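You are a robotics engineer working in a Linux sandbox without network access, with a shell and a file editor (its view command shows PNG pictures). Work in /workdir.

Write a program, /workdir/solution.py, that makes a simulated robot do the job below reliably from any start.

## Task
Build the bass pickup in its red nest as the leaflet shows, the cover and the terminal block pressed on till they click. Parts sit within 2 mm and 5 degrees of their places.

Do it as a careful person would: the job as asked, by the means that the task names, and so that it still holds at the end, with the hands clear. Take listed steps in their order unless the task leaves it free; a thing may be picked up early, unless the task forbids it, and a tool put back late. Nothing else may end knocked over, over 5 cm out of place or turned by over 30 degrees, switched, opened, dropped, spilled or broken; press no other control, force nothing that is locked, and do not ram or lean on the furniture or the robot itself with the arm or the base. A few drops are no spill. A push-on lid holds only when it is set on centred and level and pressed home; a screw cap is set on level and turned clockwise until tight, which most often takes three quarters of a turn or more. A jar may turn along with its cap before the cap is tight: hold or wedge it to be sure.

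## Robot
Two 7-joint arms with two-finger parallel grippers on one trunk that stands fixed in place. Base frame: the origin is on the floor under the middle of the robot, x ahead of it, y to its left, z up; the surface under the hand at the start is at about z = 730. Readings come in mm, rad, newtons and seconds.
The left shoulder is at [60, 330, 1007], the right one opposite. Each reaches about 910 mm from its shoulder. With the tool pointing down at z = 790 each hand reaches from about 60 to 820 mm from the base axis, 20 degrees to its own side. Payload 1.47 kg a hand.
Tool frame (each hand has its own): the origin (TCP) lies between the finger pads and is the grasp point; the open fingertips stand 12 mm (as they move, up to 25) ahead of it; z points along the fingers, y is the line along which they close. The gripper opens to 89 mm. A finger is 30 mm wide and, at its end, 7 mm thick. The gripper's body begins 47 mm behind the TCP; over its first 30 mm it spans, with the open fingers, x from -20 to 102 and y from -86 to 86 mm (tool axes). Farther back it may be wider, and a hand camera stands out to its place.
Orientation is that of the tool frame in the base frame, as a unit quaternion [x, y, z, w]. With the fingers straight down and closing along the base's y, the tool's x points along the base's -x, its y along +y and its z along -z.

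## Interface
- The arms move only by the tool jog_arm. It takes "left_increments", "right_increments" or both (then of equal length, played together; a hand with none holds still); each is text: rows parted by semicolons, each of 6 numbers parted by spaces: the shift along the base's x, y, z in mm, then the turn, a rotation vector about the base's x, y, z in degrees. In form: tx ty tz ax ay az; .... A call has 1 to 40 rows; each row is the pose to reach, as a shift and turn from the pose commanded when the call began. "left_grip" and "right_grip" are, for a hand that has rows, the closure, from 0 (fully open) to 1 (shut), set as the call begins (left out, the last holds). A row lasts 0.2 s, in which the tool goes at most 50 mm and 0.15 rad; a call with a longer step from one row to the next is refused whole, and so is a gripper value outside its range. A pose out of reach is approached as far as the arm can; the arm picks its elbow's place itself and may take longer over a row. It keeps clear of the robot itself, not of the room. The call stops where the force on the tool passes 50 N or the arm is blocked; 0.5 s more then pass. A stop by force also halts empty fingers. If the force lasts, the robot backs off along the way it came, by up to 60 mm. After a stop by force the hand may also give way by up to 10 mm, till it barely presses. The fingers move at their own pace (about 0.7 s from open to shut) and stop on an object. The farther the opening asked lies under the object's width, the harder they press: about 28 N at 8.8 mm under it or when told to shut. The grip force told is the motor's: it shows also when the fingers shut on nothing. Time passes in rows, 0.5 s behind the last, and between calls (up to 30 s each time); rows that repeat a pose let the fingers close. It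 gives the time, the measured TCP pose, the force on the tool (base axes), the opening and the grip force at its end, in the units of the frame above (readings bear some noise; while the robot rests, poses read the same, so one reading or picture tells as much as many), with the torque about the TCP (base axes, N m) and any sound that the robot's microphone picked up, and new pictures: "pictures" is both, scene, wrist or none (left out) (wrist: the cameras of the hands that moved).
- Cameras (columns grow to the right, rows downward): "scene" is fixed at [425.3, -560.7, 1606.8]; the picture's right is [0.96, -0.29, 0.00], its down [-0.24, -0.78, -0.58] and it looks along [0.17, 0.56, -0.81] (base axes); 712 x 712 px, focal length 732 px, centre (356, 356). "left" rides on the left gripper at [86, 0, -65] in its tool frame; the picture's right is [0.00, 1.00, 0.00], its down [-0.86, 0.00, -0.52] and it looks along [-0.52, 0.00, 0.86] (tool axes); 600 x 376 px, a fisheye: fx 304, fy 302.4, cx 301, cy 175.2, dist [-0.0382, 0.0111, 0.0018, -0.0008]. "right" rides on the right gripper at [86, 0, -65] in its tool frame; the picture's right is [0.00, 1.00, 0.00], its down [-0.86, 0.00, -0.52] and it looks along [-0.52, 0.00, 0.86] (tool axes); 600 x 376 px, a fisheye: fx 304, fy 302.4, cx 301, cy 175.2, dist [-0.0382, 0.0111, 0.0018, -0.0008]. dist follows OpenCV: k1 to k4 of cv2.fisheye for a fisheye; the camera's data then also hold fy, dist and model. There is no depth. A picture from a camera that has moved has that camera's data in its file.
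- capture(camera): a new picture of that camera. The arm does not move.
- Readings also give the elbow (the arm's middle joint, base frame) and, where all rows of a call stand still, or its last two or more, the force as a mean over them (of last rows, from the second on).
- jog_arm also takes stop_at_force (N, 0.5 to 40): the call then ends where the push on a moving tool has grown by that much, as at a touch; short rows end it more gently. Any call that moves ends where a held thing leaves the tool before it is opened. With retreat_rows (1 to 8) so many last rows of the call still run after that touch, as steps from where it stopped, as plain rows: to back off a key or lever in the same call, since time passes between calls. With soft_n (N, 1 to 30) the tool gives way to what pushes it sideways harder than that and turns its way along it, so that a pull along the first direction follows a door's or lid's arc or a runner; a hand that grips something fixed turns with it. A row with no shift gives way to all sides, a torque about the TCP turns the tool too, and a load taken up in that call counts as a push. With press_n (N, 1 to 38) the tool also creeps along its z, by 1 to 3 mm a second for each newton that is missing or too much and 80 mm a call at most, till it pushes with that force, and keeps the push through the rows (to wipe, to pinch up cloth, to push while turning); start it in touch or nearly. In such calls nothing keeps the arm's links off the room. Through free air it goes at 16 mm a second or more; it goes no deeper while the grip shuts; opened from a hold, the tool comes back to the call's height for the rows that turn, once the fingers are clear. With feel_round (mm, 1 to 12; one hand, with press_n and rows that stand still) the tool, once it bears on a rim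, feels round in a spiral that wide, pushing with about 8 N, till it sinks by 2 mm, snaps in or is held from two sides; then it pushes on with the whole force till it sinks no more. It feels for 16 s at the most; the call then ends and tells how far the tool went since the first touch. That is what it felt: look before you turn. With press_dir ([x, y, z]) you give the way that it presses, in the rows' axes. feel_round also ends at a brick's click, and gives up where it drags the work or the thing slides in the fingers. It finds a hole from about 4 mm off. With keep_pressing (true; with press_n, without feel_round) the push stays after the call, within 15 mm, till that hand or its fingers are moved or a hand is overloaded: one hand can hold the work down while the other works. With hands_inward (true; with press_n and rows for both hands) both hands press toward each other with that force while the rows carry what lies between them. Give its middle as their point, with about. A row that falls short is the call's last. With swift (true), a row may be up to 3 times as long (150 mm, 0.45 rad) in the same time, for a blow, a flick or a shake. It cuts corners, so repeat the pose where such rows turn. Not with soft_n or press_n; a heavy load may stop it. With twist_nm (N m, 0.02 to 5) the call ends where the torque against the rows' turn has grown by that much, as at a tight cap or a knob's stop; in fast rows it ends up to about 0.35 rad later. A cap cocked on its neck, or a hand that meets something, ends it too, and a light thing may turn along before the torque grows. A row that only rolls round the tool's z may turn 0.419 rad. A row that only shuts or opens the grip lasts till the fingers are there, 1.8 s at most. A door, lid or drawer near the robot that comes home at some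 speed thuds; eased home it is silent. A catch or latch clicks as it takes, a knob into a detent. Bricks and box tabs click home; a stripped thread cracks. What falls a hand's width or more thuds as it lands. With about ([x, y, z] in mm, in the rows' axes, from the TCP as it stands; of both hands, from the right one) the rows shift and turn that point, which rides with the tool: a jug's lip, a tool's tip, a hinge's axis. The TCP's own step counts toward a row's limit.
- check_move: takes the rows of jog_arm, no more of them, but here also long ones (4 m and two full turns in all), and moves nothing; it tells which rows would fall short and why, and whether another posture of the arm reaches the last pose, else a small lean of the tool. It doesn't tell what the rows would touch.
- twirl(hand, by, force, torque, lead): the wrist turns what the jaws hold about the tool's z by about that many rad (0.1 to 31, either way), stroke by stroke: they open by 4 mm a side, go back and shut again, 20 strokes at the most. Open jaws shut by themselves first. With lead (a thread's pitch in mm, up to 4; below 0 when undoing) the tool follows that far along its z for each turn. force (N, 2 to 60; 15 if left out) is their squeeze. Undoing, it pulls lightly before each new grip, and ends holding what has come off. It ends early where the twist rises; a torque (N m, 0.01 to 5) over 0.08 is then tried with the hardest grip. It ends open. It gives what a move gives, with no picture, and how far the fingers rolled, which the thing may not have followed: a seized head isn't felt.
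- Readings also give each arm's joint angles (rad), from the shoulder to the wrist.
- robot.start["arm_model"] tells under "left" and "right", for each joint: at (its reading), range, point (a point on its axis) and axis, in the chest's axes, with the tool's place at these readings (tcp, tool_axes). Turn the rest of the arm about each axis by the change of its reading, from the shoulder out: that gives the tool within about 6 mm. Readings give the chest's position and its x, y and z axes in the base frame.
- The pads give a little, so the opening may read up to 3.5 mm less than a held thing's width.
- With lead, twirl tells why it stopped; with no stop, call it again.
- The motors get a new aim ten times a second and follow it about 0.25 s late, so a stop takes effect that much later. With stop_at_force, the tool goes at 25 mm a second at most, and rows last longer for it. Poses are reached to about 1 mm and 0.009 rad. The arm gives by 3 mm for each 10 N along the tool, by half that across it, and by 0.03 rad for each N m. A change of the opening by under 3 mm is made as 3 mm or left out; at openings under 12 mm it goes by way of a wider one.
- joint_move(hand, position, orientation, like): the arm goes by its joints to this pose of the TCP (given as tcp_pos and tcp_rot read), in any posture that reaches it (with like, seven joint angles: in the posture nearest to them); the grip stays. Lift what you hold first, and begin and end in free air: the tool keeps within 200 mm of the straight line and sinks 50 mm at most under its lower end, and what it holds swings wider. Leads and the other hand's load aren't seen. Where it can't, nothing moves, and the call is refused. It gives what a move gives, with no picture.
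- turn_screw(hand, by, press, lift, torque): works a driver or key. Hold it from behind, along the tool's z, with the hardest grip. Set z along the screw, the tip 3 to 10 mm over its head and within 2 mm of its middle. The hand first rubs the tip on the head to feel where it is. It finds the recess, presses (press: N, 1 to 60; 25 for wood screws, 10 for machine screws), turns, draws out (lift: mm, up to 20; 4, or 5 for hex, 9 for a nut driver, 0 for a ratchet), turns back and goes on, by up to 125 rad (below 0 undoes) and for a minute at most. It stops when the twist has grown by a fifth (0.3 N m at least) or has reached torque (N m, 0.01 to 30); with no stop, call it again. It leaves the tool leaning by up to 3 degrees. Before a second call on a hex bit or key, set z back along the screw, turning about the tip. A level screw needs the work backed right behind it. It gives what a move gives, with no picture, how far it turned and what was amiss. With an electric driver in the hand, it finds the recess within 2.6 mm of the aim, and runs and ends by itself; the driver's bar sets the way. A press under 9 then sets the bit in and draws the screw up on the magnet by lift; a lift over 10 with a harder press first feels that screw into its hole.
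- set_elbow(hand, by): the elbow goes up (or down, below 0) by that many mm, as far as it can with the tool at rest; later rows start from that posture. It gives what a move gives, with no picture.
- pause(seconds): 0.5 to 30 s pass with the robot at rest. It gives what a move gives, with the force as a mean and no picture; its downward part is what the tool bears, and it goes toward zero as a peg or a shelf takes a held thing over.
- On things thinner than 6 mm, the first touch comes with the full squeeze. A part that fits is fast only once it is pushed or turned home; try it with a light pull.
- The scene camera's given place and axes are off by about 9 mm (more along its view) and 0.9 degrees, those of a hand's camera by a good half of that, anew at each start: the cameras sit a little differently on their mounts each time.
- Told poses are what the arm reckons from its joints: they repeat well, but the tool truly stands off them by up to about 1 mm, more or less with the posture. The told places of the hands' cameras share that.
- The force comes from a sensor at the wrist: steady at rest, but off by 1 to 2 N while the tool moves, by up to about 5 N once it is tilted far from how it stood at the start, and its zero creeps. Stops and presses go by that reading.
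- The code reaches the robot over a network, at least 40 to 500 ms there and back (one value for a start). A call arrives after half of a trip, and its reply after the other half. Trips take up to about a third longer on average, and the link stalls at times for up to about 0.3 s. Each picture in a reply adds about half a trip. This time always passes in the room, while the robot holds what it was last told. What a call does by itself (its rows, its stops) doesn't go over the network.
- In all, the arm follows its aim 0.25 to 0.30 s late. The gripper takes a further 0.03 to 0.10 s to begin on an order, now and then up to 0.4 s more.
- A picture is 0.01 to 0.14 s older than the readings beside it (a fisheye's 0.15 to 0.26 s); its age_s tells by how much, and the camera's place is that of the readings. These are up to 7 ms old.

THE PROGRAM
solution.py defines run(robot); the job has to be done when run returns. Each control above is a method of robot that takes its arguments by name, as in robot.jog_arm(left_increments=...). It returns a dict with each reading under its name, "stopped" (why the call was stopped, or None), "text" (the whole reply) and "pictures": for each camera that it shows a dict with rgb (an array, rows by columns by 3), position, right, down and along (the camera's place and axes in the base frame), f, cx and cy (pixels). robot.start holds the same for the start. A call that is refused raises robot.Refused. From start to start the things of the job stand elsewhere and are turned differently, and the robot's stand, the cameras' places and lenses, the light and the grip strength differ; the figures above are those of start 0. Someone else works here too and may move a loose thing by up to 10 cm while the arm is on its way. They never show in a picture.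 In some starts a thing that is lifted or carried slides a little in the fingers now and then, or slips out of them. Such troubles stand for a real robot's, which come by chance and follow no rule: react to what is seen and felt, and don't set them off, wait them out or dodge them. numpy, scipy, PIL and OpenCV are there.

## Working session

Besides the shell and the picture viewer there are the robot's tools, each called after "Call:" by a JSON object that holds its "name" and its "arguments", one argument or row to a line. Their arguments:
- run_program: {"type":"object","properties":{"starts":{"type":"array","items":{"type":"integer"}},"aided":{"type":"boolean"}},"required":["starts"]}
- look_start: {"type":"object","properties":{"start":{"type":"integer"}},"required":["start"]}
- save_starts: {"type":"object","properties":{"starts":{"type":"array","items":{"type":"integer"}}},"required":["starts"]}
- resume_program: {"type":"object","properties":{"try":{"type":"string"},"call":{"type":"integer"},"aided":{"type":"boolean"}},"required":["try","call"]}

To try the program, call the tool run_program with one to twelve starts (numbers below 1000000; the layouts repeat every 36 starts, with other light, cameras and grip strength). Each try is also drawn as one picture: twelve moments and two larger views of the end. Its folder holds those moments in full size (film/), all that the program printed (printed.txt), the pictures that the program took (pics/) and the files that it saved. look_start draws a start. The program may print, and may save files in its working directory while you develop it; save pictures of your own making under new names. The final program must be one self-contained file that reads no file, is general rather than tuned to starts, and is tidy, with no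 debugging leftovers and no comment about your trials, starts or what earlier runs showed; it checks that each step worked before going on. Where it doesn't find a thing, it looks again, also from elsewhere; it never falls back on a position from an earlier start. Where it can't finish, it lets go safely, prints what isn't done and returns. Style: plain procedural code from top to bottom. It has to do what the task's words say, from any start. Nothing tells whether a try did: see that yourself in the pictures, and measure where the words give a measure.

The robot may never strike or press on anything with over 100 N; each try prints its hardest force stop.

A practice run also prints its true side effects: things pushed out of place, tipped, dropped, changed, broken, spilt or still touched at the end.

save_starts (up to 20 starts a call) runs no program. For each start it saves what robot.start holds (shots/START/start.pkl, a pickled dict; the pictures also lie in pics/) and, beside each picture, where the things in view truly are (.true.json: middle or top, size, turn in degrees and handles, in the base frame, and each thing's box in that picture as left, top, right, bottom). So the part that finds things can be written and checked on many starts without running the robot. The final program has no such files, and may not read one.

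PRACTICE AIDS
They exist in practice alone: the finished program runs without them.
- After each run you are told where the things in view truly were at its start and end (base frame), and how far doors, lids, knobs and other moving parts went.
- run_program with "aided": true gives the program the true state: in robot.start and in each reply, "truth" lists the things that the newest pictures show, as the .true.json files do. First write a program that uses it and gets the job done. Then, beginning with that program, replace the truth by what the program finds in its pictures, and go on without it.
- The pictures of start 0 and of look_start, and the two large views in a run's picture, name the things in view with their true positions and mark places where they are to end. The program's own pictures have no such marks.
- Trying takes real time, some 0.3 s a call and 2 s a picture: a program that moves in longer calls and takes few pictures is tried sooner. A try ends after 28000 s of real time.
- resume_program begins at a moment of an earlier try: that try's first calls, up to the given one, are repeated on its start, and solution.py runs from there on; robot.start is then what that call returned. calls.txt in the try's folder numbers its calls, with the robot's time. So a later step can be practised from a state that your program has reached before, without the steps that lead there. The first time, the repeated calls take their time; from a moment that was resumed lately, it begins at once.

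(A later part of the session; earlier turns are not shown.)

```bash
cd /workdir && ls && wc -l src/* && cat mk.sh && cat src/a_geometry.py src/b_parts.py
```

```text
base.py
cal10.npy
cs.py
d10.py
dbg.py
dev_fit.py
dev_world.py
dv.py
ex.py
g1.py
g2.py
g3.py
geo.py
lib.py
mk.sh
mont.py
pics
runs
shots
solution.py
src
start0
t1.py
t10.py
t11.py
t12.py
t2.py
t3.py
t4.py
t5.py
t6.py
t7.py
t8.py
t9.py
t_plan.py
tr.py
v
vd.py
  209 src/a_geometry.py
   97 src/b_parts.py
  239 src/c_motion.py
  525 src/d_vision.py
  153 src/e_planning.py
  277 src/f_work.py
 1500 total
#!/bin/bash
# mk.sh [extra files]: build solution.py
cd /workdir; cat src/*.py "$@" > solution.py; python3 -m pyflakes solution.py 2>/dev/null | head; python3 -c "compile(open('solution.py').read(),'s','exec')"; wc -l solution.py
from itertools import product

import cv2
import numpy as np
from scipy import ndimage
from scipy.spatial.transform import Rotation

X, Y, Z = np.eye(3)


# ---------------------------------------------------------------- frames (4 x 4, mm)

def frame(place=(0, 0, 0), axes=None):
    pose = np.eye(4)
    pose[:3, 3] = place
    if axes is not None:
        pose[:3, :3] = axes
    return pose


def turn(axis, degrees):
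    return frame(axes=cv2.Rodrigues(np.asarray(axis, float) * np.radians(degrees))[0])


def shift(x=0.0, y=0.0, z=0.0):
    return frame((x, y, z))


def inverse(pose):
    return frame(-pose[:3, :3].T @ pose[:3, 3], pose[:3, :3].T)


def carry(pose, points):
    return np.asarray(points, float) @ pose[:3, :3].T + pose[:3, 3]


def nudge(six):
    """The frame of a shift (mm) and a rotation vector (degrees)."""
    return frame(six[:3], cv2.Rodrigues(np.radians(np.asarray(six[3:6], float)))[0])


def turn_between(start, goal):
    """Rotation vector (degrees, base axes) that takes one frame's axes to another's."""
    return np.degrees(Rotation.from_matrix(goal[:3, :3] @ start[:3, :3].T).as_rotvec())


def unit(vectors):
    vectors = np.asarray(vectors, float)
    return vectors / (np.linalg.norm(vectors, axis=-1, keepdims=True) + 1e-12)


def heading(direction):
    return np.degrees(np.arctan2(direction[1], direction[0]))


def lean(direction):
    """Degrees between a direction and straight up."""
    return np.degrees(np.arccos(np.clip(unit(direction)[2], -1, 1)))


# ---------------------------------------------------------------- lenses

def to_pixels(lens, points):
    """Pixels of points given in the camera's own frame."""
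    x, y, z = points[..., 0], points[..., 1], points[..., 2]
    if lens["dist"] is None:
        scale = 1 / np.maximum(z, 1e-6)
    else:
        radius = np.hypot(x, y) + 1e-9
        angle = np.arctan2(radius, z)
        square, (k1, k2, k3, k4) = np.minimum(angle, 1.5) ** 2, lens["dist"]
        scale = angle * (1 + square * (k1 + square * (k2 + square * (k3 + square * k4)))) / radius
    return np.stack([lens["cx"] + lens["fx"] * scale * x, lens["cy"] + lens["fy"] * scale * y], -1)


def to_rays(lens, pixels):
    """Unit rays of pixels, in the camera's own frame."""
    pixels = np.asarray(pixels, float)
    x = (pixels[..., 0] - lens["cx"]) / lens["fx"]
    y = (pixels[..., 1] - lens["cy"]) / lens["fy"]
    if lens["dist"] is None:
        return unit(np.stack([x, y, np.ones_like(x)], -1))
    bent = np.hypot(x, y) + 1e-9
    angle = bent
    for _ in range(6):
        angle = bent / np.polyval([*lens["dist"][::-1], 1], angle ** 2)
    return np.stack([np.sin(angle) * x / bent, np.sin(angle) * y / bent, np.cos(angle)], -1)


def sample(image, pixels):
    """Values of an image at an array of pixels of any shape."""
    flat = np.clip(pixels, -5, 5000).reshape(-1, 2).astype(np.float32)
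    count = len(flat)
    flat = np.concatenate([flat, np.zeros((-count % 1024 or 1024, 2), np.float32)]).reshape(-1, 1024, 2)
    values = cv2.remap(image, flat, None, cv2.INTER_LINEAR, borderMode=cv2.BORDER_REPLICATE)
    return values.reshape(-1, *image.shape[2:])[:count].reshape(*pixels.shape[:-1], *image.shape[2:])


# ---------------------------------------------------------------- edge models
# An edge model is an array with one row for each sample: its place, the edge's
# direction, the normals of the two faces that meet there, and, for the flank
# of a rod, the rod's signed radius.

def edge(start, end, face_a, face_b, step=2.0, radius=0.0):
    start, end = np.asarray(start, float), np.asarray(end, float)
    count = max(2, int(np.linalg.norm(end - start) / step + 0.37))
    places = start + (end - start) * ((np.arange(count) + 0.5) / count)[:, None]
    rest = np.r_[unit(end - start), face_a, face_b, radius]
    return np.hstack([places, np.tile(rest, (count, 1))])


def arc(x, y, z, radius, face=Z, outward=1, span=(0, 360), count=20):
    angles = np.radians(span[0] + (span[1] - span[0]) * (np.arange(count) + 0.5) / count)
    spokes = np.stack([np.cos(angles), np.sin(angles), np.zeros(count)], 1)
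    return np.hstack([spokes * radius + (x, y, z), np.cross(Z, spokes), np.tile(face, (count, 1)),
                      spokes * outward, np.zeros((count, 1))])


def rim(x, y, z, length, width, corner=0.0, face=Z, outward=1, step=2.0):
    """The outline of a level rectangle with rounded corners."""
    a, b = length / 2, width / 2
    clip = max(corner, 0.6)
    pieces = []
    for s in (1, -1):
        pieces.append(edge((x - a + clip, y + s * b, z), (x + a - clip, y + s * b, z), face, Y * s * outward, step))
        pieces.append(edge((x + s * a, y - b + clip, z), (x + s * a, y + b - clip, z), face, X * s * outward,
                           min(step, width / 6)))
    if corner > 2.5:
        for k, (sx, sy) in enumerate(((1, 1), (-1, 1), (-1, -1), (1, -1))):
            pieces.append(arc(x + sx * (a - corner), y + sy * (b - corner), z, corner, face, outward,
                              (90 * k, 90 * k + 90), 8 if corner > 7 else 3))
    return np.vstack(pieces)


def rod(x, y, low, high, radius, step=1.5):
    return np.vstack([edge((x, y, low), (x, y, high), Z, -Z, step, s * radius) for s in (1, -1)])


def cuboid(x, y, low, high, length, width, step=2.0):
    posts = [edge((x + sx * length / 2, y + sy * width / 2, low + 0.5),
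                  (x + sx * length / 2, y + sy * width / 2, high - 0.5), X * sx, Y * sy, step)
             for sx in (1, -1) for sy in (1, -1)]
    return np.vstack([rim(x, y, high, length, width, step=step),
                      rim(x, y, low, length, width, face=-Z, step=step), *posts])


def cube_faces():
    """The outlines of the six faces of a cube that spans -1 to 1, as rows of points."""
    run, ones = np.linspace(-1, 1, 8), np.ones(8)
    square = np.stack([np.r_[run, ones, -run, -ones], np.r_[-ones, run, ones, -run], np.ones(32)], 1)
    return np.array([np.roll(square * side, axis, 1) for side in (1, -1) for axis in range(3)])


CUBE_FACES = cube_faces()


def box(x, y, low, high, length, width):
    """A solid block, as its frame and half sizes."""
    return shift(x, y, (low + high) / 2), np.array([length, width, high - low]) / 2


def moved(pose, boxes, grow=0.0):
    return [(pose @ centre, half + grow) for centre, half in boxes]


def hidden(eye, points, boxes):
    """Which points have one of the boxes between them and the eye."""
    result = np.zeros(len(points), bool)
    for centre, half in boxes:
        back = inverse(centre)
        origin = carry(back, eye)
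        way = carry(back, points) - origin
        way[np.abs(way) < 1e-9] = 1e-9
        near, far = (-half - origin) / way, (half - origin) / way
        enter, leave = np.minimum(near, far).max(1), np.maximum(near, far).min(1)
        result |= (enter < leave) & (enter < 1) & (leave > 0)
    return result


def gap_to(points, boxes):
    """Distance of each point from the nearest box, negative inside it."""
    result = np.full(len(points), 1e3)
    for centre, half in boxes:
        over = np.abs(carry(inverse(centre), points)) - half
        result = np.minimum(result, np.linalg.norm(np.maximum(over, 0), axis=1) + np.minimum(over.max(1), 0))
    return result


def lift_needed(tools, boxes, around):
    """For each tool frame, how far it must rise before its boxes clear the boxes around (below 0: room to spare)."""
    placed = tools[:, None] @ np.array([centre for centre, _ in boxes])
    halves = np.array([half for _, half in boxes])
    stands, sizes = np.array([centre for centre, _ in around]), np.array([half for _, half in around])
    extents = (np.abs(placed[..., :3, :3]) @ halves[..., None])[..., 0]
    spans = (np.abs(stands[:, :3, :3]) @ sizes[..., None])[..., 0]
    apart = placed[:, :, None, :3, 3] - stands[:, :3, 3]
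    apart[..., :2] = np.abs(apart[..., :2])
    n, b, m = np.nonzero((apart < extents[:, :, None] + spans + (0, 0, 20)).all(-1))
    own, other = placed[n, b, :3, :3], stands[m, :3, :3]
    a, c = own.transpose(0, 2, 1), other.transpose(0, 2, 1)
    axes = np.concatenate([a, c, np.cross(a[:, :, None], c[:, None]).reshape(-1, 9, 3)], 1)
    touch = np.abs(axes @ own) @ halves[b, :, None] + np.abs(axes @ other) @ sizes[m, :, None] + 1e-4
    offset = axes @ (placed[n, b, :3, 3] - stands[m, :3, 3])[..., None]
    rate = np.where(np.abs(axes[..., 2:]) < 1e-9, 1e-9, axes[..., 2:])
    first, second = ((-touch - offset) / rate)[..., 0], ((touch - offset) / rate)[..., 0]
    low, high = np.minimum(first, second).max(1), np.maximum(first, second).min(1)
    result = np.full(len(tools), -20.0)
    np.maximum.at(result, n[low < high], high[low < high])
    return result


# ---------------------------------------------------------------- the parts
# A part's frame lies in the middle of its body, with z up as the part sits in the
# pickup. The jaws take it across y. The nest's frame lies on its top, amid its guides,
# with x toward the header's end.

SIZE = {"baseplate": (126.4, 54, 5), "spacer": (62, 6, 6), "magnet": (62, 12, 6),
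        "cream": (95, 22, 13), "black": (95, 22, 13), "pole": (9, 9, 22),
        "cover": (101.5, 52.2, 19.4), "block": (12, 22, 15)}
MIDDLE, ROW, PITCH, PIN, SIDE_POCKET, HEADER = -10.0, 11.7, 19.05, 42.7, 20.2, 54.5
HOLES = [(k - 1.5) * PITCH for k in range(4)]
NEST_HEIGHT, MAT_HEIGHT, REST_HEIGHT = 20.3, 10.0, 8.0

# The leaflet's steps: each part's name and its seat (the baseplate's on the nest, the others' on the baseplate).
SEATS = {"baseplate": shift(0, 0, 2.5),
         "spacer 1": shift(MIDDLE, SIDE_POCKET, 3), "spacer 2": shift(MIDDLE, -SIDE_POCKET, 3),
         "magnet": shift(MIDDLE, 0, 3),
         "cream bobbin": shift(MIDDLE, ROW, 12.5), "black bobbin": shift(MIDDLE, -ROW, 12.5),
         **{f"pole {k + 1}": shift(MIDDLE + HOLES[k % 4], ROW if k < 4 else -ROW, 13.5) for k in range(8)},
         "cover": shift(MIDDLE, 0, 12.2), "block": shift(HEADER, 0, 10)}

# How far above its seat a part first meets what guides it, and from how high it may slide home alone.
ENTRY = {"baseplate": 3.7, "spacer": 2.5, "magnet": 2.5, "cream": 11.5, "black": 11.5,
         "pole": 16.5, "cover": 16.5, "block": 7.0}
SLIDE = {"baseplate": 0.5, "spacer": 0.6, "magnet": 0.6, "cream": 6.5, "black": 6.5,
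         "pole": 10.0, "cover": 0.0, "block": 0.0}


def kind_of(name):
    return name.split()[0]


def edges_of_nest():
    guides = [rim(s * 67, 0, 3.7, 6, 40) for s in (1, -1)]
    guides += [rim(s * 55.7, t * 30.8, 3.7, 13.5, 6) for s in (1, -1) for t in (1, -1)]
    return np.vstack([rim(-2, 0, 0, 176, 90, 6, step=3), *guides])


def edges_of_baseplate():
    length, width, _ = SIZE["baseplate"]
    pieces = [rim(0, 0, 2.5, length, width, 3), rim(0, 0, -2.5, length, width, 3, face=-Z),
              cuboid(HEADER, 0, 2.5, 9.5, 5, 15, 1.2), rim(MIDDLE, 0, 2.5, 63.2, 13.1, outward=-1, step=3)]
    for s in (1, -1):
        pieces.append(rim(MIDDLE, s * SIDE_POCKET, 2.5, 63.2, 7, outward=-1, step=3))
        pieces += [rod(MIDDLE + t * PIN, s * ROW, 3.5, 14.5, 1.5) for t in (1, -1)]
    return np.vstack(pieces)


def edges_of_bobbin():
    return np.vstack([rim(0, 0, 6.5, 95, 22, 9), rim(0, 0, -6.5, 95, 22, 9, face=-Z),
                      *[arc(x, 0, 6.5, 5, outward=-1) for x in HOLES],
                      *[arc(s * PIN, 0, 6.5, 2, outward=-1, count=8) for s in (1, -1)]])


def edges_of_cover():
    length, width, height = SIZE["cover"]
    return np.vstack([rim(0, 0, height / 2, length, width, 3), rim(0, 0, -height / 2, length, width, 3, face=-Z),
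                      *[arc(x, s * ROW, height / 2, 5.5, outward=-1, count=16) for x in HOLES for s in (1, -1)]])


def edges_of_pole():
    return np.vstack([arc(0, 0, 11, 4, count=24), arc(0, 0, -11, 4, face=-Z, count=24), rod(0, 0, -9.5, 9.5, 4.5)])


EDGES = {"nest": edges_of_nest(), "baseplate": edges_of_baseplate(),
         "spacer": cuboid(0, 0, -3, 3, 62, 6), "magnet": cuboid(0, 0, -3, 3, 62, 12),
         "cream": edges_of_bobbin(), "black": edges_of_bobbin(), "pole": edges_of_pole(),
         "cover": edges_of_cover(), "block": cuboid(0, 0, -7.5, 7.5, 12, 22, 1.2)}

OUTLINES = {kind: np.vstack([rim(0, 0, s * height / 2, length, width, corner, face=s * Z) for s in (1, -1)])
            for kind, corner in (("baseplate", 3), ("cream", 9), ("black", 9), ("cover", 3))
            for length, width, height in [SIZE[kind]]}
OUTLINES.update({kind: EDGES[kind] for kind in ("spacer", "magnet", "pole", "block")})
OUTLINES["disc"] = arc(0, 0, 11, 4.2, count=32)
OUTLINES["disc"][:, 9:12] -= 1.5 * Z

SOLIDS = {kind: [(frame(), np.array(size) / 2)] for kind, size in SIZE.items()}
SOLIDS["baseplate"] += [box(HEADER, 0, 2.5, 9.5, 5, 15)]
SOLIDS["baseplate"] += [box(MIDDLE + t * PIN, s * ROW, 2.5, 17.5, 3, 3) for s in (1, -1) for t in (1, -1)]
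SOLIDS["nest"] = [box(-2, 0, -NEST_HEIGHT, 0, 176, 90), *[box(s * 67, 0, 0, 3.7, 6, 40) for s in (1, -1)],
                  *[box(s * 55.7, t * 30.8, 0, 3.7, 13.5, 6) for s in (1, -1) for t in (1, -1)]]


def spins_of(kind):
    """The turns about its own z that leave a part looking the same."""
    step = {"baseplate": 360, "pole": 15}.get(kind, 180)
    return np.array([turn(Z, angle) for angle in range(0, 360, step)])


def roll_of(pose):
    """How many degrees a part is rolled about its y, away from upright, to the nearest quarter turn."""
    return int(90 * round(np.degrees(np.arctan2(-pose[2, 0], pose[2, 2])) / 90)) % 360


def half_height(kind, pose):
    return np.abs(pose[2, :3]) @ SIZE[kind] / 2
```

```bash
cd /workdir && cat src/c_motion.py
```

```text
# ---------------------------------------------------------------- what is known

HANDS = ("right", "left")
SIDE = {"left": 1, "right": -1}
DOWN = turn(Y, 180)
MOUNT = frame((86.2, 0, -65), np.array([[0, 1, 0], [-0.8563, 0, -0.5165], [-0.5165, 0, 0.8563]]).T)
ELBOW_OUT = [-1.0, 1.5, 2.0, 1.96, -1.3, 1.95, -2.1]
FULL_OPEN = 89.0

session = {}    # the robot, and the hand that is at work
arms = {}       # for each hand: its last readings and its camera's calibration
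bench = {}      # the nest, the mat and the fixed things around them
loose = {}      # for each kind, the poses of the parts that lie about
fitted = {}     # for each part that is in, its pose on the baseplate (the baseplate's on the nest)


def pose_in_nest(name):
    on_nest = bench["nest"] @ fitted["baseplate"]
    return on_nest if name == "baseplate" else on_nest @ fitted[name]


def assembly(without=()):
    boxes = moved(bench["nest"], SOLIDS["nest"])
    for name in fitted:
        if name not in without:
            boxes += moved(pose_in_nest(name), SOLIDS[kind_of(name)])
    return boxes


def obstacles(but=None):
    """Boxes for all that a hand could hit, except the loose part at that pose."""
    if "racks" not in bench:
        return [box(650, 0, 600, 800, 900, 1400)]
    boxes = bench["floors"] + bench["leaflet"] + bench["racks"] + assembly()
    for kind, poses in loose.items():
        boxes += [solid for pose in poses if pose is not but for solid in moved(pose, SOLIDS[kind], (2.5, 2.5, 1.0))]
    return boxes


# ---------------------------------------------------------------- the arms

def fingertip(width):
    """How far the fingertips stand ahead of the TCP at an opening."""
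    return np.sqrt(55 ** 2 - (width / 2 - 9) ** 2) - 29.6


def hand_boxes(narrow, wide):
    """Boxes, in the tool's frame, for all that the hand fills between two openings."""
    tip = fingertip(np.clip(18, narrow, wide))
    boxes = [box(0, 0, -47, tip - 40, 40, wide + 72), box(0, 0, -77, -47, 42, 172), box(82, 0, -110, -47, 44, 50),
             box(0, 0, -140, -77, 90, 130), box(0, 0, -200, -140, 160, 160), box(0, 0, -320, -200, 220, 220)]
    inner = narrow / 2 + 0.3
    for outer, back, front in ((wide / 2 + 7.6, tip - 16.5, tip), (wide / 2 + 12.6, tip - 40, tip - 16)):
        boxes += [box(0, s * (inner + outer) / 2, back, front, 30, outer - inner) for s in (1, -1)]
    return boxes


def to_shoulder(hand, tools):
    """From the wrist to the shoulder, for one tool frame or a stack of them."""
    return np.array([60, 330 * SIDE[hand], 1007]) - (tools[..., :3, 3] - 246.8 * tools[..., :3, 2])


def wrist_angle(hand, tools):
    """The angle (degrees) that the last joint would take, with the elbow held out to the side."""
    way = to_shoulder(hand, tools)
    bend = np.sqrt(np.maximum(361 ** 2 - np.sum(way ** 2, -1, keepdims=True) / 4, 0))
    elbow = 0.55 * way + 0.8 * bend * SIDE[hand] * unit(np.cross(way, Z))
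    seen = np.arctan2(np.sum(elbow * tools[..., :3, 1], -1), np.sum(elbow * tools[..., :3, 0], -1))
    return (SIDE[hand] * np.degrees(seen) + 10.6) % 360 - 180


def strain(hand, tools):
    """How awkward tool frames are for an arm: zero at ease, infinite out of reach."""
    way = to_shoulder(hand, tools)
    span = np.linalg.norm(way, axis=-1)
    along = np.sum(way * tools[..., :3, 2], -1)
    stretch = np.hypot(along, np.sqrt(span ** 2 - along ** 2) - 76)
    wrist = np.abs(wrist_angle(hand, tools))
    cost = (np.maximum(stretch - 615, 0) / 20) ** 2 + (np.maximum(wrist - 130, 0) / 15) ** 2
    cost = cost + (np.maximum(along / span - 0.3, 0) / 0.2) ** 2 + (np.maximum(380 - span, 0) / 40) ** 2
    beyond = (stretch > 641) | (wrist > 158) | (along > 0.65 * span) | (span < 300) | (tools[..., 2, 2] > -0.53)
    return np.where(beyond, np.inf, cost)


def note(reply):
    """Take over a reply's readings, and return a view for each hand camera's picture in it."""
    views = {}
    for hand, arm in arms.items():
        told = frame(reply[hand + "_tcp_pos"], Rotation.from_quat(reply[hand + "_tcp_rot"]).as_matrix())
        picture = reply["pictures"].get(hand)
        if picture:
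            axes = Rotation.from_matrix(np.array([picture["right"], picture["down"], picture["along"]]).T)
            finer = frame(picture["position"], axes.as_matrix()) @ inverse(MOUNT)
            arm["biases"].append(finer[:3, 3] - told[:3, 3])
            told = finer
        else:
            told[:3, 3] += np.mean(arm["biases"][-6:], 0) if arm["biases"] else 0
        arm.update(told=told, width=reply[hand + "_width"], force=np.array(reply[hand + "_force"]),
                   wrist=np.degrees(reply[hand + "_joint angles"][6]))
        if picture:
            views[hand] = {"hand": hand, "told": told, "width": arm["width"], "rgb": picture["rgb"],
                           "light": (picture["rgb"].astype(np.float32) / 255) ** 2.2,
                           "fx": picture["f"], "fy": picture["fy"], "cx": picture["cx"], "cy": picture["cy"],
                           "dist": list(picture["dist"])}
    return views


def tool(hand):
    return frame(arms[hand]["offset"]) @ arms[hand]["told"]


def raised(pose, height):
    return shift(z=height) @ pose


def between(start, goal, step=45.0):
    """Frames on the straight, shortest way to a goal, each within one row of the last."""
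    way, swing = goal[:3, 3] - start[:3, 3], turn_between(start, goal)
    count = max(1, int(np.ceil(max(np.linalg.norm(way) / step, np.linalg.norm(swing) / 8))))
    return [frame(start[:3, 3] + way * k / count, (turn(swing, k / count) @ start)[:3, :3])
            for k in range(1, count + 1)]


def rows_text(start, frames):
    rows = [np.r_[pose[:3, 3] - start[:3, 3], turn_between(start, pose)] for pose in frames]
    return "; ".join(" ".join(f"{value:.3f}" for value in row) for row in rows)


def jog(hand, frames, opening=None, look=False, **options):
    """Move a hand through frames. Returns the reply, with the view under "view" if one was asked for."""
    frames = list(frames) + [frames[-1]] * (2 if look else 0)
    start = tool(hand)
    if opening is not None:
        options[hand + "_grip"] = float(np.clip(1 - opening / FULL_OPEN, 0, 1))
    while True:
        options[hand + "_increments"] = rows_text(start, frames[:40])
        last = len(frames) <= 40
        reply = session["robot"].jog_arm(pictures="wrist" if look and last else "none", **options)
        reply["view"] = note(reply).get(hand)
        if last or reply["stopped"]:
            return reply
        start, frames = tool(hand), frames[40:]


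def route(hand, start, goal, wrist):
    """Frames from start to goal, with the hand turning the way round that its wrist allows."""
    swing = np.cross(start[:3, 2], goal[:3, 2])
    swing = unit(swing) * np.degrees(np.arctan2(np.linalg.norm(swing), start[:3, 2] @ goal[:3, 2]))
    twist = heading((turn(swing, 1) @ start)[:3, :3].T @ goal[:3, 0])
    twist += 360 * round((SIDE[hand] * (wrist - wrist_angle(hand, goal)) - twist) / 360)
    way = goal[:3, 3] - start[:3, 3]
    count = int(max(np.linalg.norm(way) / 40, (abs(twist) + np.linalg.norm(swing)) / 7.9)) + 1
    return np.array([frame(start[:3, 3] + way * part, (turn(swing, part) @ start @ turn(Z, twist * part))[:3, :3])
                     for part in np.arange(count + 1) / count])


def safe_route(hand, goal, boxes):
    """A route that rises over all in its way, and swerves toward the robot round what is too tall."""
    start = tool(hand)
    straight = route(hand, start, goal, arms[hand]["wrist"])
    boxes, around = moved(frame(), boxes, 5.0), obstacles()
    choices = []
    for swerve in (0, 40, 80, 130):
        path = straight.copy()
        path[:, 0, 3] -= swerve * np.sin(np.linspace(0, np.pi, len(path))) ** 0.5
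        needed = path[:, 2, 3] + lift_needed(path, boxes, around) + 6
        needed = ndimage.maximum_filter1d(np.maximum(needed, path[:, 2, 3]), 3, mode="nearest")
        path[:, 2, 3] = np.minimum(np.maximum.accumulate(needed), np.maximum.accumulate(needed[::-1])[::-1])
        excess = path[:, 2, 3].max() - straight[:, 2, 3].max()
        choices.append((max(excess - 60, 0) + 0.1 * swerve + 20 * np.isinf(strain(hand, path)).sum(), path))
        if choices[-1][0] <= 0.1 * swerve:
            break
    path = min(choices, key=lambda choice: choice[0])[1]
    frames = between(start, path[0], 15) + [path[0]] if path[0][2, 3] > start[2, 3] + 0.5 else []
    for here, there in zip(path[:-1], path[1:]):
        frames += between(here, there)
    return frames + (between(path[-1], goal, 20) if path[-1][2, 3] > goal[2, 3] + 0.01 else [])


def travel(hand, goal, opening=None, load=(), look=False):
    """Bring a hand to a goal through free air, after the other hand has made room."""
    other = session.get("hand")
    session["hand"] = hand
    if other not in (None, hand):
        park(other)
    width = arms[hand]["width"]
    boxes = hand_boxes(*sorted((width, width if opening is None else opening))) + list(load)
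    return jog(hand, safe_route(hand, goal, boxes), opening, look)


def park(hand):
    """Take an empty hand out to its own side, turning it only as far as needed."""
    goals = np.array([shift(400, 470 * SIDE[hand], 950) @ turn(Z, yaw) @ DOWN for yaw in range(0, 360, 15)])
    angles = wrist_angle(hand, goals)
    goal = goals[np.argmin(np.abs(angles - np.clip(arms[hand]["wrist"], -110, 110)))]
    width = arms[hand]["width"]
    jog(hand, safe_route(hand, goal, hand_boxes(width, width)))


def viewpoint(hands, point, distance, sights=(Z,), yaw=None):
    """The hand and the tool frame that best see a point from one of these directions, and from about that yaw."""
    choices = []
    for hand in hands:
        across = unit(np.cross(Z, to_shoulder(hand, frame(point))))
        for tilt, angle, aside in product((0, 10, 20, 30, 40), range(0, 360, 15), (0, -22, 22)):
            pose = turn(across, tilt) @ turn(Z, angle) @ DOWN
            aim = pose @ MOUNT @ turn(X, 4) @ turn(Y, aside) @ shift(z=distance)
            pose[:3, 3] = point - aim[:3, 3]
            off = np.degrees(np.arccos(np.clip(np.max(unit(sights) @ -aim[:3, 2]), -1, 1)))
            away = (np.linalg.norm(turn_between(tool(hand), pose)) / 150 if yaw is None
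                    else abs((angle - yaw + 180) % 360 - 180) / 20)
            choices.append((strain(hand, pose) + tilt / 10 + abs(aside) / 12 + (off / 22) ** 2 + away
                            + (0 if hand == session.get("hand") else 1), hand, pose))
    clear = lift_needed(np.array([pose for _, _, pose in choices]), hand_boxes(12, FULL_OPEN), obstacles()) < -12
    cost, hand, pose = min(((cost if ok else np.inf, hand, pose) for (cost, hand, pose), ok in zip(choices, clear)),
                           key=lambda choice: choice[0])
    return (hand, pose) if np.isfinite(cost) else (None, None)


def get_ready(robot):
    """Take the first readings and swing both elbows out, which lets each hand cross the middle."""
    for known in (session, arms, bench, loose, fitted):
        known.clear()
    session.update(robot=robot, failed=[])
    for hand in HANDS:
        arms[hand] = {"biases": [], "offset": np.zeros(3), "mount": MOUNT}
    note(robot.start)
    for hand in ("left", "right"):
        note(robot.joint_move(hand=hand, position=[450, 380 * SIDE[hand], 980], orientation=[0, 1, 0, 0],
                              like=ELBOW_OUT))


def survey_pose(hand, x, y, z):
    """The tool frame that has a hand's camera look down on the bench from that place."""
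    pose = turn(Z, 90 * SIDE[hand]) @ turn(Y, 15) @ DOWN
    pose[:3, 3] = np.array([x, y, z]) - (pose @ MOUNT)[:3, 3]
    return pose
```

```bash
cd /workdir && cat src/f_work.py; cat dbg.py
```

```text
# ---------------------------------------------------------------- looking about

def look_at(point, distance, sights=(Z,), hands=HANDS, yaw=None):
    """A view of a point, or None if no camera can be brought to it."""
    hand, pose = viewpoint(hands, np.asarray(point, float), distance, sights, yaw)
    return travel(hand, pose, FULL_OPEN, look=True)["view"] if hand else None


def survey_bench():
    """Look over the whole bench, calibrate both hand cameras on the nest, and find the parts."""
    views = []
    for x, height in ((620, 1045), (560, 1090)):
        views += [travel(hand, survey_pose(hand, x, y, height), FULL_OPEN, look=True)["view"]
                  for hand, ys in (("left", (270, 130, -10)), ("right", (-290, -140, 10))) for y in ys]
        for hand in HANDS:
            arms[hand]["tint"] = mat_tint([view for view in views if view["hand"] == hand])
        rough = rough_nest(views)
        if rough is not None:
            break
    else:
        return False
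    bench["nest"] = rough
    map_bench(views)
    nests = {}
    for hand in HANDS:
        views += filter(None, [look_at(rough[:3, 3], 200, hands=[hand], yaw=yaw) for yaw in (160 * SIDE[hand], 0)])
        nests[hand] = calibrate(hand, [view for view in views if view["hand"] == hand], rough)
    bench["nest"] = frame(np.mean([nest[:3, 3] for nest, _ in nests.values()], 0),
                          max(nests.values(), key=lambda result: result[1])[0][:3, :3])
    for hand in HANDS:
        arms[hand]["offset"] = bench["nest"][:3, 3] - nests[hand][0][:3, 3]
    map_bench(views)
    map_parts(views)
    return True


def search_bench():
    """Find the loose parts anew, from lower down and from other places than at first."""
    places = [(x, y * side, TABLE) for side in (1, -1) for x, y in ((520, 0), (520, 200), (560, 400), (780, 330), (740, 110))]
    map_parts([view for view in (look_at(place, 250) for place in places) if view])


def search_near(kind, place):
    """Look for a part that has gone missing near a place. Returns whether it was found."""
    view = look_at((*place[:2], TABLE + MAT_HEIGHT), 240)
    for score, pose in candidates([view], kind, around(frame(place), 170), 8 if kind == "pole" else 2) if view else ():
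        if score > 0.4 and all(np.linalg.norm((pose - other)[:2, 3]) > 13 for other in loose[kind]):
            loose[kind].insert(0, refine([view], kind, pose)[0])
            return True
    return False


def forget(kind, pose):
    loose[kind] = [other for other in loose[kind] if other is not pose]


def update(view, kind, pose):
    """Bring a loose part up to date with a view. Returns its new pose, or None if it had to be sought."""
    seen = examine(view, kind, pose) if view else None
    forget(kind, pose)
    if seen is None:
        search_near(kind, pose[:3, 3])
    else:
        loose[kind].insert(0, seen)
        map_poles([view], around(seen, 90), 0.72)
    return seen


def lookout(move):
    """A pose short of a grasp from which the hand's camera sees the part, or None."""
    tilt = np.degrees(np.arcsin(move["take"][2, 0]))
    for part in (1, 0.5, 0):
        pose = move["take"] @ shift(z=20) @ turn(Y, part * (np.clip(tilt, 0, 35) - tilt)) @ shift(z=-65)
        if strain(move["hand"], pose) < np.inf and lift_needed(pose[None], hand_boxes(12, look_opening(move)), obstacles())[0] < -5:
            return pose
    return None


def look_opening(move):
    return min(move["opening"] + 35, FULL_OPEN)


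def reach_for(name):
    """Bring a hand over a loose part. Returns its pose and a move that a fresh look bears out, or None."""
    kind = kind_of(name)
    for _ in range(6):
        if not loose[kind]:
            return None
        planned = ((pose, plan(name, pose)) for pose in loose[kind])
        pose, move = next((pair for pair in planned if pair[1]), (loose[kind][0], None))
        if kind == "block" and roll_of(pose) % 180:
            pose = update(look_at(pose[:3, 3], 135, [Z + s * 0.85 * pose[:3, 2] for s in (1, -1)]), kind, pose)
            if pose is None:
                continue
            move = plan(name, pose)
        stand = lookout(move) if move else None
        view = (look_at(pose[:3, 3], 165) if stand is None
                else travel(move["hand"], stand, look_opening(move), look=True)["view"])
        seen = update(view, kind, pose)
        if seen is not None and np.linalg.norm((seen - pose)[:3, 3]) < 4:
            move = plan(name, seen)
            if move and (stand is None or move["hand"] == view["hand"]):
                return seen, move
    return None


# ---------------------------------------------------------------- handling

def lower(hand, goal, force, slow=4.0):
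    """Go down to a goal, slowly at the end, and stop at a touch."""
    start = tool(hand)
    near = raised(goal, slow)
    frames = between(start, near, 5) + between(near, goal, 1.2) if start[2, 3] > near[2, 3] + 1 else between(start, goal, 1.2)
    return jog(hand, frames + [goal], stop_at_force=force)


def rise(hand, height, opening=None, look=False):
    """Go straight up, gently at first."""
    start = tool(hand)
    steps = [step for step in (1.5, 4, 9, 18, 32) if step < height] + [height]
    return jog(hand, [raised(start, step) for step in steps], opening, look)


def set_opening(hand, opening):
    return jog(hand, [tool(hand)], opening)


def is_held(move):
    return -4.5 < arms[move["hand"]]["width"] - move["width"] < 3


def take(kind, pose, move):
    """Grasp a part and lift it. Returns its pose in the tool's frame, or None if it isn't held."""
    hand, goal = move["hand"], move["take"]
    travel(hand, raised(goal, 22), move["opening"])
    set_opening(hand, move["opening"])
    if lower(hand, goal, 4)["stopped"]:
        rise(hand, 0.6)
    if np.linalg.norm((tool(hand) - goal)[:3, 3]) < 2.5:
        held = inverse(tool(hand)) @ goal @ inverse(move["grasp"])
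        held[1, 3] = 0
        set_opening(hand, 0)
        if is_held(move):
            forget(kind, pose)
            rise(hand, 32)
            return held
        set_opening(hand, move["opening"])
    session["failed"].append(goal)
    rise(hand, 32)
    return None


def bring(kind, move, held, goal, height):
    """Carry a held part to that height over a goal. Returns a view there, or None if the part was lost."""
    reply = travel(move["hand"], raised(goal @ inverse(held), height), load=moved(held, SOLIDS[kind]), look=True)
    return reply["view"] if is_held(move) and not reply["stopped"] else None


def let_go(move, opening):
    set_opening(move["hand"], opening)
    rise(move["hand"], 20)


def set_down(kind, move, held):
    """Stand a held part on the mat for another grasp. Returns whether it got there."""
    hand, goal = move["hand"], move["goal"]
    view = bring(kind, move, held, goal, 22)
    if view is None:
        return False
    held, _ = sight_held(view, kind, held)
    jog(hand, between(tool(hand), raised(goal @ inverse(held), 12), 10))
    lower(hand, raised(goal @ inverse(held), -4), 2.5, 8)
    pose, roll = tool(hand) @ held, roll_of(goal)
    let_go(move, move["width"] + 12)
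    rise(hand, 25)
    level = floor_under(pose[:3, 3]) + half_height(kind, turn(Y, roll))
    loose[kind].insert(0, shift(*pose[:2, 3], level) @ turn(Z, heading(pose[:3, 1]) - 90) @ turn(Y, roll))
    return True


def line_up(name, move, held, view, up):
    """Bring a held part exactly over its seat, just clear of what guides it.

    Returns the tool frame that would seat it and the part's pose in the tool's frame, or None if it was lost."""
    kind, hand = kind_of(name), move["hand"]
    for look in range(5):
        held, _ = sight_held(view, kind, held, up)
        part = view_tool(view) @ held
        seats = sight_seat(view, name, moved(part, SOLIDS[kind], 0.7)) @ spins_of(kind)
        seat = max(seats, key=lambda pose: np.sum(pose[:3, :3] * part[:3, :3]))
        corners = CUBE_FACES[5, ::8] * SIZE[kind] / 2
        error = np.linalg.norm((carry(part, corners) - carry(seat, corners))[:, :2], axis=1).max()
        goal = seat @ inverse(held)
        if look == 4 or (error < 0.3 and part[2, 3] - seat[2, 3] < ENTRY[kind] + 5):
            return goal, held
        reply = jog(hand, between(tool(hand), raised(goal, ENTRY[kind] + 3), 4), look=True)
        view = reply["view"]
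        if reply["stopped"] or not is_held(move):
            return None


def clicked(reply):
    return "click" in reply["text"]


def push(hand, force):
    """Press straight down with a growing force, and ease off again. Returns whether something clicked."""
    start = tool(hand)
    reply = jog(hand, between(start, raised(start, -16), 0.8), stop_at_force=force)
    return clicked(reply)


def insert(name, move, held):
    """Put a held part in its seat and let it go. Returns whether the part stayed in the hand till then."""
    kind, hand = kind_of(name), move["hand"]
    view, up = bring(kind, move, held, move["goal"], ENTRY[kind] + 10), 1.0
    for attempt, aside in enumerate((0, 0, 0.6, -0.6, 1.2, -1.2)):
        lined = line_up(name, move, held, view, up) if view else None
        if lined is None:
            return False
        goal, held = lined
        goal = frame(aside * unit(goal[:3, 0] * (1, 1, 0))) @ goal
        jog(hand, [raised(goal, tool(hand)[2, 3] - goal[2, 3])] * 2)
        reply = lower(hand, raised(goal, move["drop"] - 1.5), 4, ENTRY[kind] + 5)
        gap = tool(hand)[2, 3] - goal[2, 3]
        if gap < max(move["drop"] + 1, ENTRY[kind] * 0.55):
            break
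        view = rise(hand, ENTRY[kind] + 3 - gap, look=True)["view"]
    if kind in ("cover", "block"):
        session["clicked"] = clicked(reply) or push(hand, 32)
    let_go(move, snug_opening(move["width"]))
    return True


def check(name, move):
    """Look at a part that has been let go, and note it as fitted if it sits in its seat."""
    view = rise(move["hand"], 18, FULL_OPEN, look=True)["view"]
    offset, share = sight_fitted(view, name)
    fitted[name] = SEATS[name] @ shift(*offset[:2, 3]) @ turn(Z, heading(offset[:3, 0]))
    return True


def install(name):
    """Fit one part. Returns whether it is in."""
    kind, searches = kind_of(name), 0
    for _ in range(12):
        found = reach_for(name)
        if found is None:
            searches += 1
            if searches > 2:
                return False
            search_bench()
            continue
        pose, move = found
        held = take(kind, pose, move)
        if held is None:
            continue
        if not (insert(name, move, held) if move["seat"] else set_down(kind, move, held)):
            place = tool(move["hand"])[:3, 3]
            set_opening(move["hand"], snug_opening(move["width"]))
            search_near(kind, place)
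        elif move["seat"] and check(name, move):
            return True
    return False


def run(robot):
    get_ready(robot)
    if survey_bench():
        for name in SEATS:
            if not install(name):
                break
    park(session["hand"])
    missing = [name for name in SEATS if name not in fitted]
    print("Not done: " + ", ".join(missing) if missing else "The pickup is built.")


# ---- development logging
import pickle, copy, time as _time, traceback
np.set_printoptions(precision=2, suppress=True, linewidth=220)
LOG = []; ST = {'t': 0, 'n': 0, 'truth': None, 'call': 0}
def _six(P): return np.r_[P[:3, 3], turn_between(frame(), P)]
def _p(*a): print('%6.1f c%d' % (ST['t'], ST['call']), *a, flush=True)
_note = note
def note(reply):
    V = _note(reply); ST['t'] = reply.get('time_s', 0)
    if reply is not session['robot'].start: ST['call'] += 1
    if reply.get('truth'): ST['truth'] = reply['truth']
    extra = {k: reply[k] for k in reply if any(w in k for w in ('sound', 'heard', 'reach', 'micro'))}
    if reply.get('stopped') or extra:
        h = session.get('hand'); _p('   !', str(reply.get('stopped'))[:110], str(extra)[:200] if extra else '', 'F', arms[h]['force'] if h else '', 'w', arms[h]['width'] if h else '')
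    for v in V.values(): v['id'] = ST['call']; v['truth'] = reply.get('truth'); v['time'] = ST['t']
    ST['reply'] = reply
    return V
def _slim(a):
    if isinstance(a, dict) and 'rgb' in a: return {k: a[k] for k in a if k not in ('rgb', 'light', 'colours')}
    if isinstance(a, (list, tuple)) and a and isinstance(a[0], dict): return [_slim(x) for x in a]
    return a
def _wrap(fn, show=None, keep=False):
    f = globals()[fn]
    def g(*a, **k):
        if keep: state = copy.deepcopy((arms, {k: v for k, v in bench.items() if k != 'bare'}, loose, fitted, [_slim(x) for x in a]))
        r = f(*a, **k)
        if keep: LOG.append({'fn': fn, 'state': state, 'result': r, 't': ST['t']})
        if show:
            s = show(r, *a, **k)
            if s: _p(fn, s)
        return r
    globals()[fn] = g
def _tilt(P): return np.degrees(np.arcsin(P[2, 0]))
_wrap('calibrate', lambda r, h, *a: '%s %s %.2f %s' % (h, _six(r[0]), r[1], _six(inverse(MOUNT) @ arms[h]['mount'])))
_wrap('map_parts', lambda r, *a: ' '.join('%s:%s' % (k, ','.join(str(p[:3, 3].round().astype(int)) + ('L' if roll_of(p) else '') for p in v)) for k, v in loose.items()), True)
_wrap('examine', lambda r, v, k, g: '%s #%d ' % (k, v['id']) + ('NONE' if r is None else '%s d%s lean %.0f' % (r[:3, 3], (r - g)[:3, 3], lean(r[:3, 2]))), True)
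_wrap('take', lambda r, k, p, m: '%s %s tilt %.0f cost %.1f drop %.1f open %.0f seat %s w %.1f %s' % (k, m['hand'], _tilt(m['take']), m['cost'], m['drop'], m['opening'], m['seat'], arms[m['hand']]['width'], 'FAILED' if r is None else ''))
def _sh(r, v, k, held, *a):
    ST['part'] = view_tool(v) @ r[0]
    return '#%d %s %.2f' % (v['id'], _six(inverse(held) @ r[0]), r[1])
_wrap('sight_held', _sh, True)
def _ss(r, v, n, hid):
    s = '   d%s' % _six(inverse(seat_of(n)) @ r)
    if ST.get('part') is not None:
        q = max(r @ spins_of(kind_of(n)), key=lambda p: np.sum(p[:3, :3] * ST['part'][:3, :3])); s += ' err %s' % _six(inverse(q) @ ST['part']); ST['part'] = None
    return s
_wrap('sight_seat', _ss, True)
_wrap('sight_fitted', lambda r, v, n: '%s #%d %s %.2f' % (n, v['id'], _six(r[0]), r[1]), True)
_wrap('lower', lambda r, h, g, *a: 'left %s F %s' % (_six(inverse(g) @ tool(h))[3:] * 0 + (tool(h) - g)[:3, 3], arms[h]['force']))
_wrap('push', lambda r, h, *a: '%s %s' % (r, ST['reply']['text'][-400:].replace('\n', '|') if 'shown' not in ST and ST.setdefault('shown', 1) else ''))
_wrap('install', lambda r, n: '%s %s ==========' % (n, r))
_wrap('search_near', lambda r, k, p: '%s %s' % (k, r))
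_run = run
def run(robot):
    t0 = _time.process_time()
    try: _run(robot)
    except Exception: traceback.print_exc()
    _p('cpu %.0f' % (_time.process_time() - t0))
    pickle.dump(LOG, open('log.pkl', 'wb'))
```

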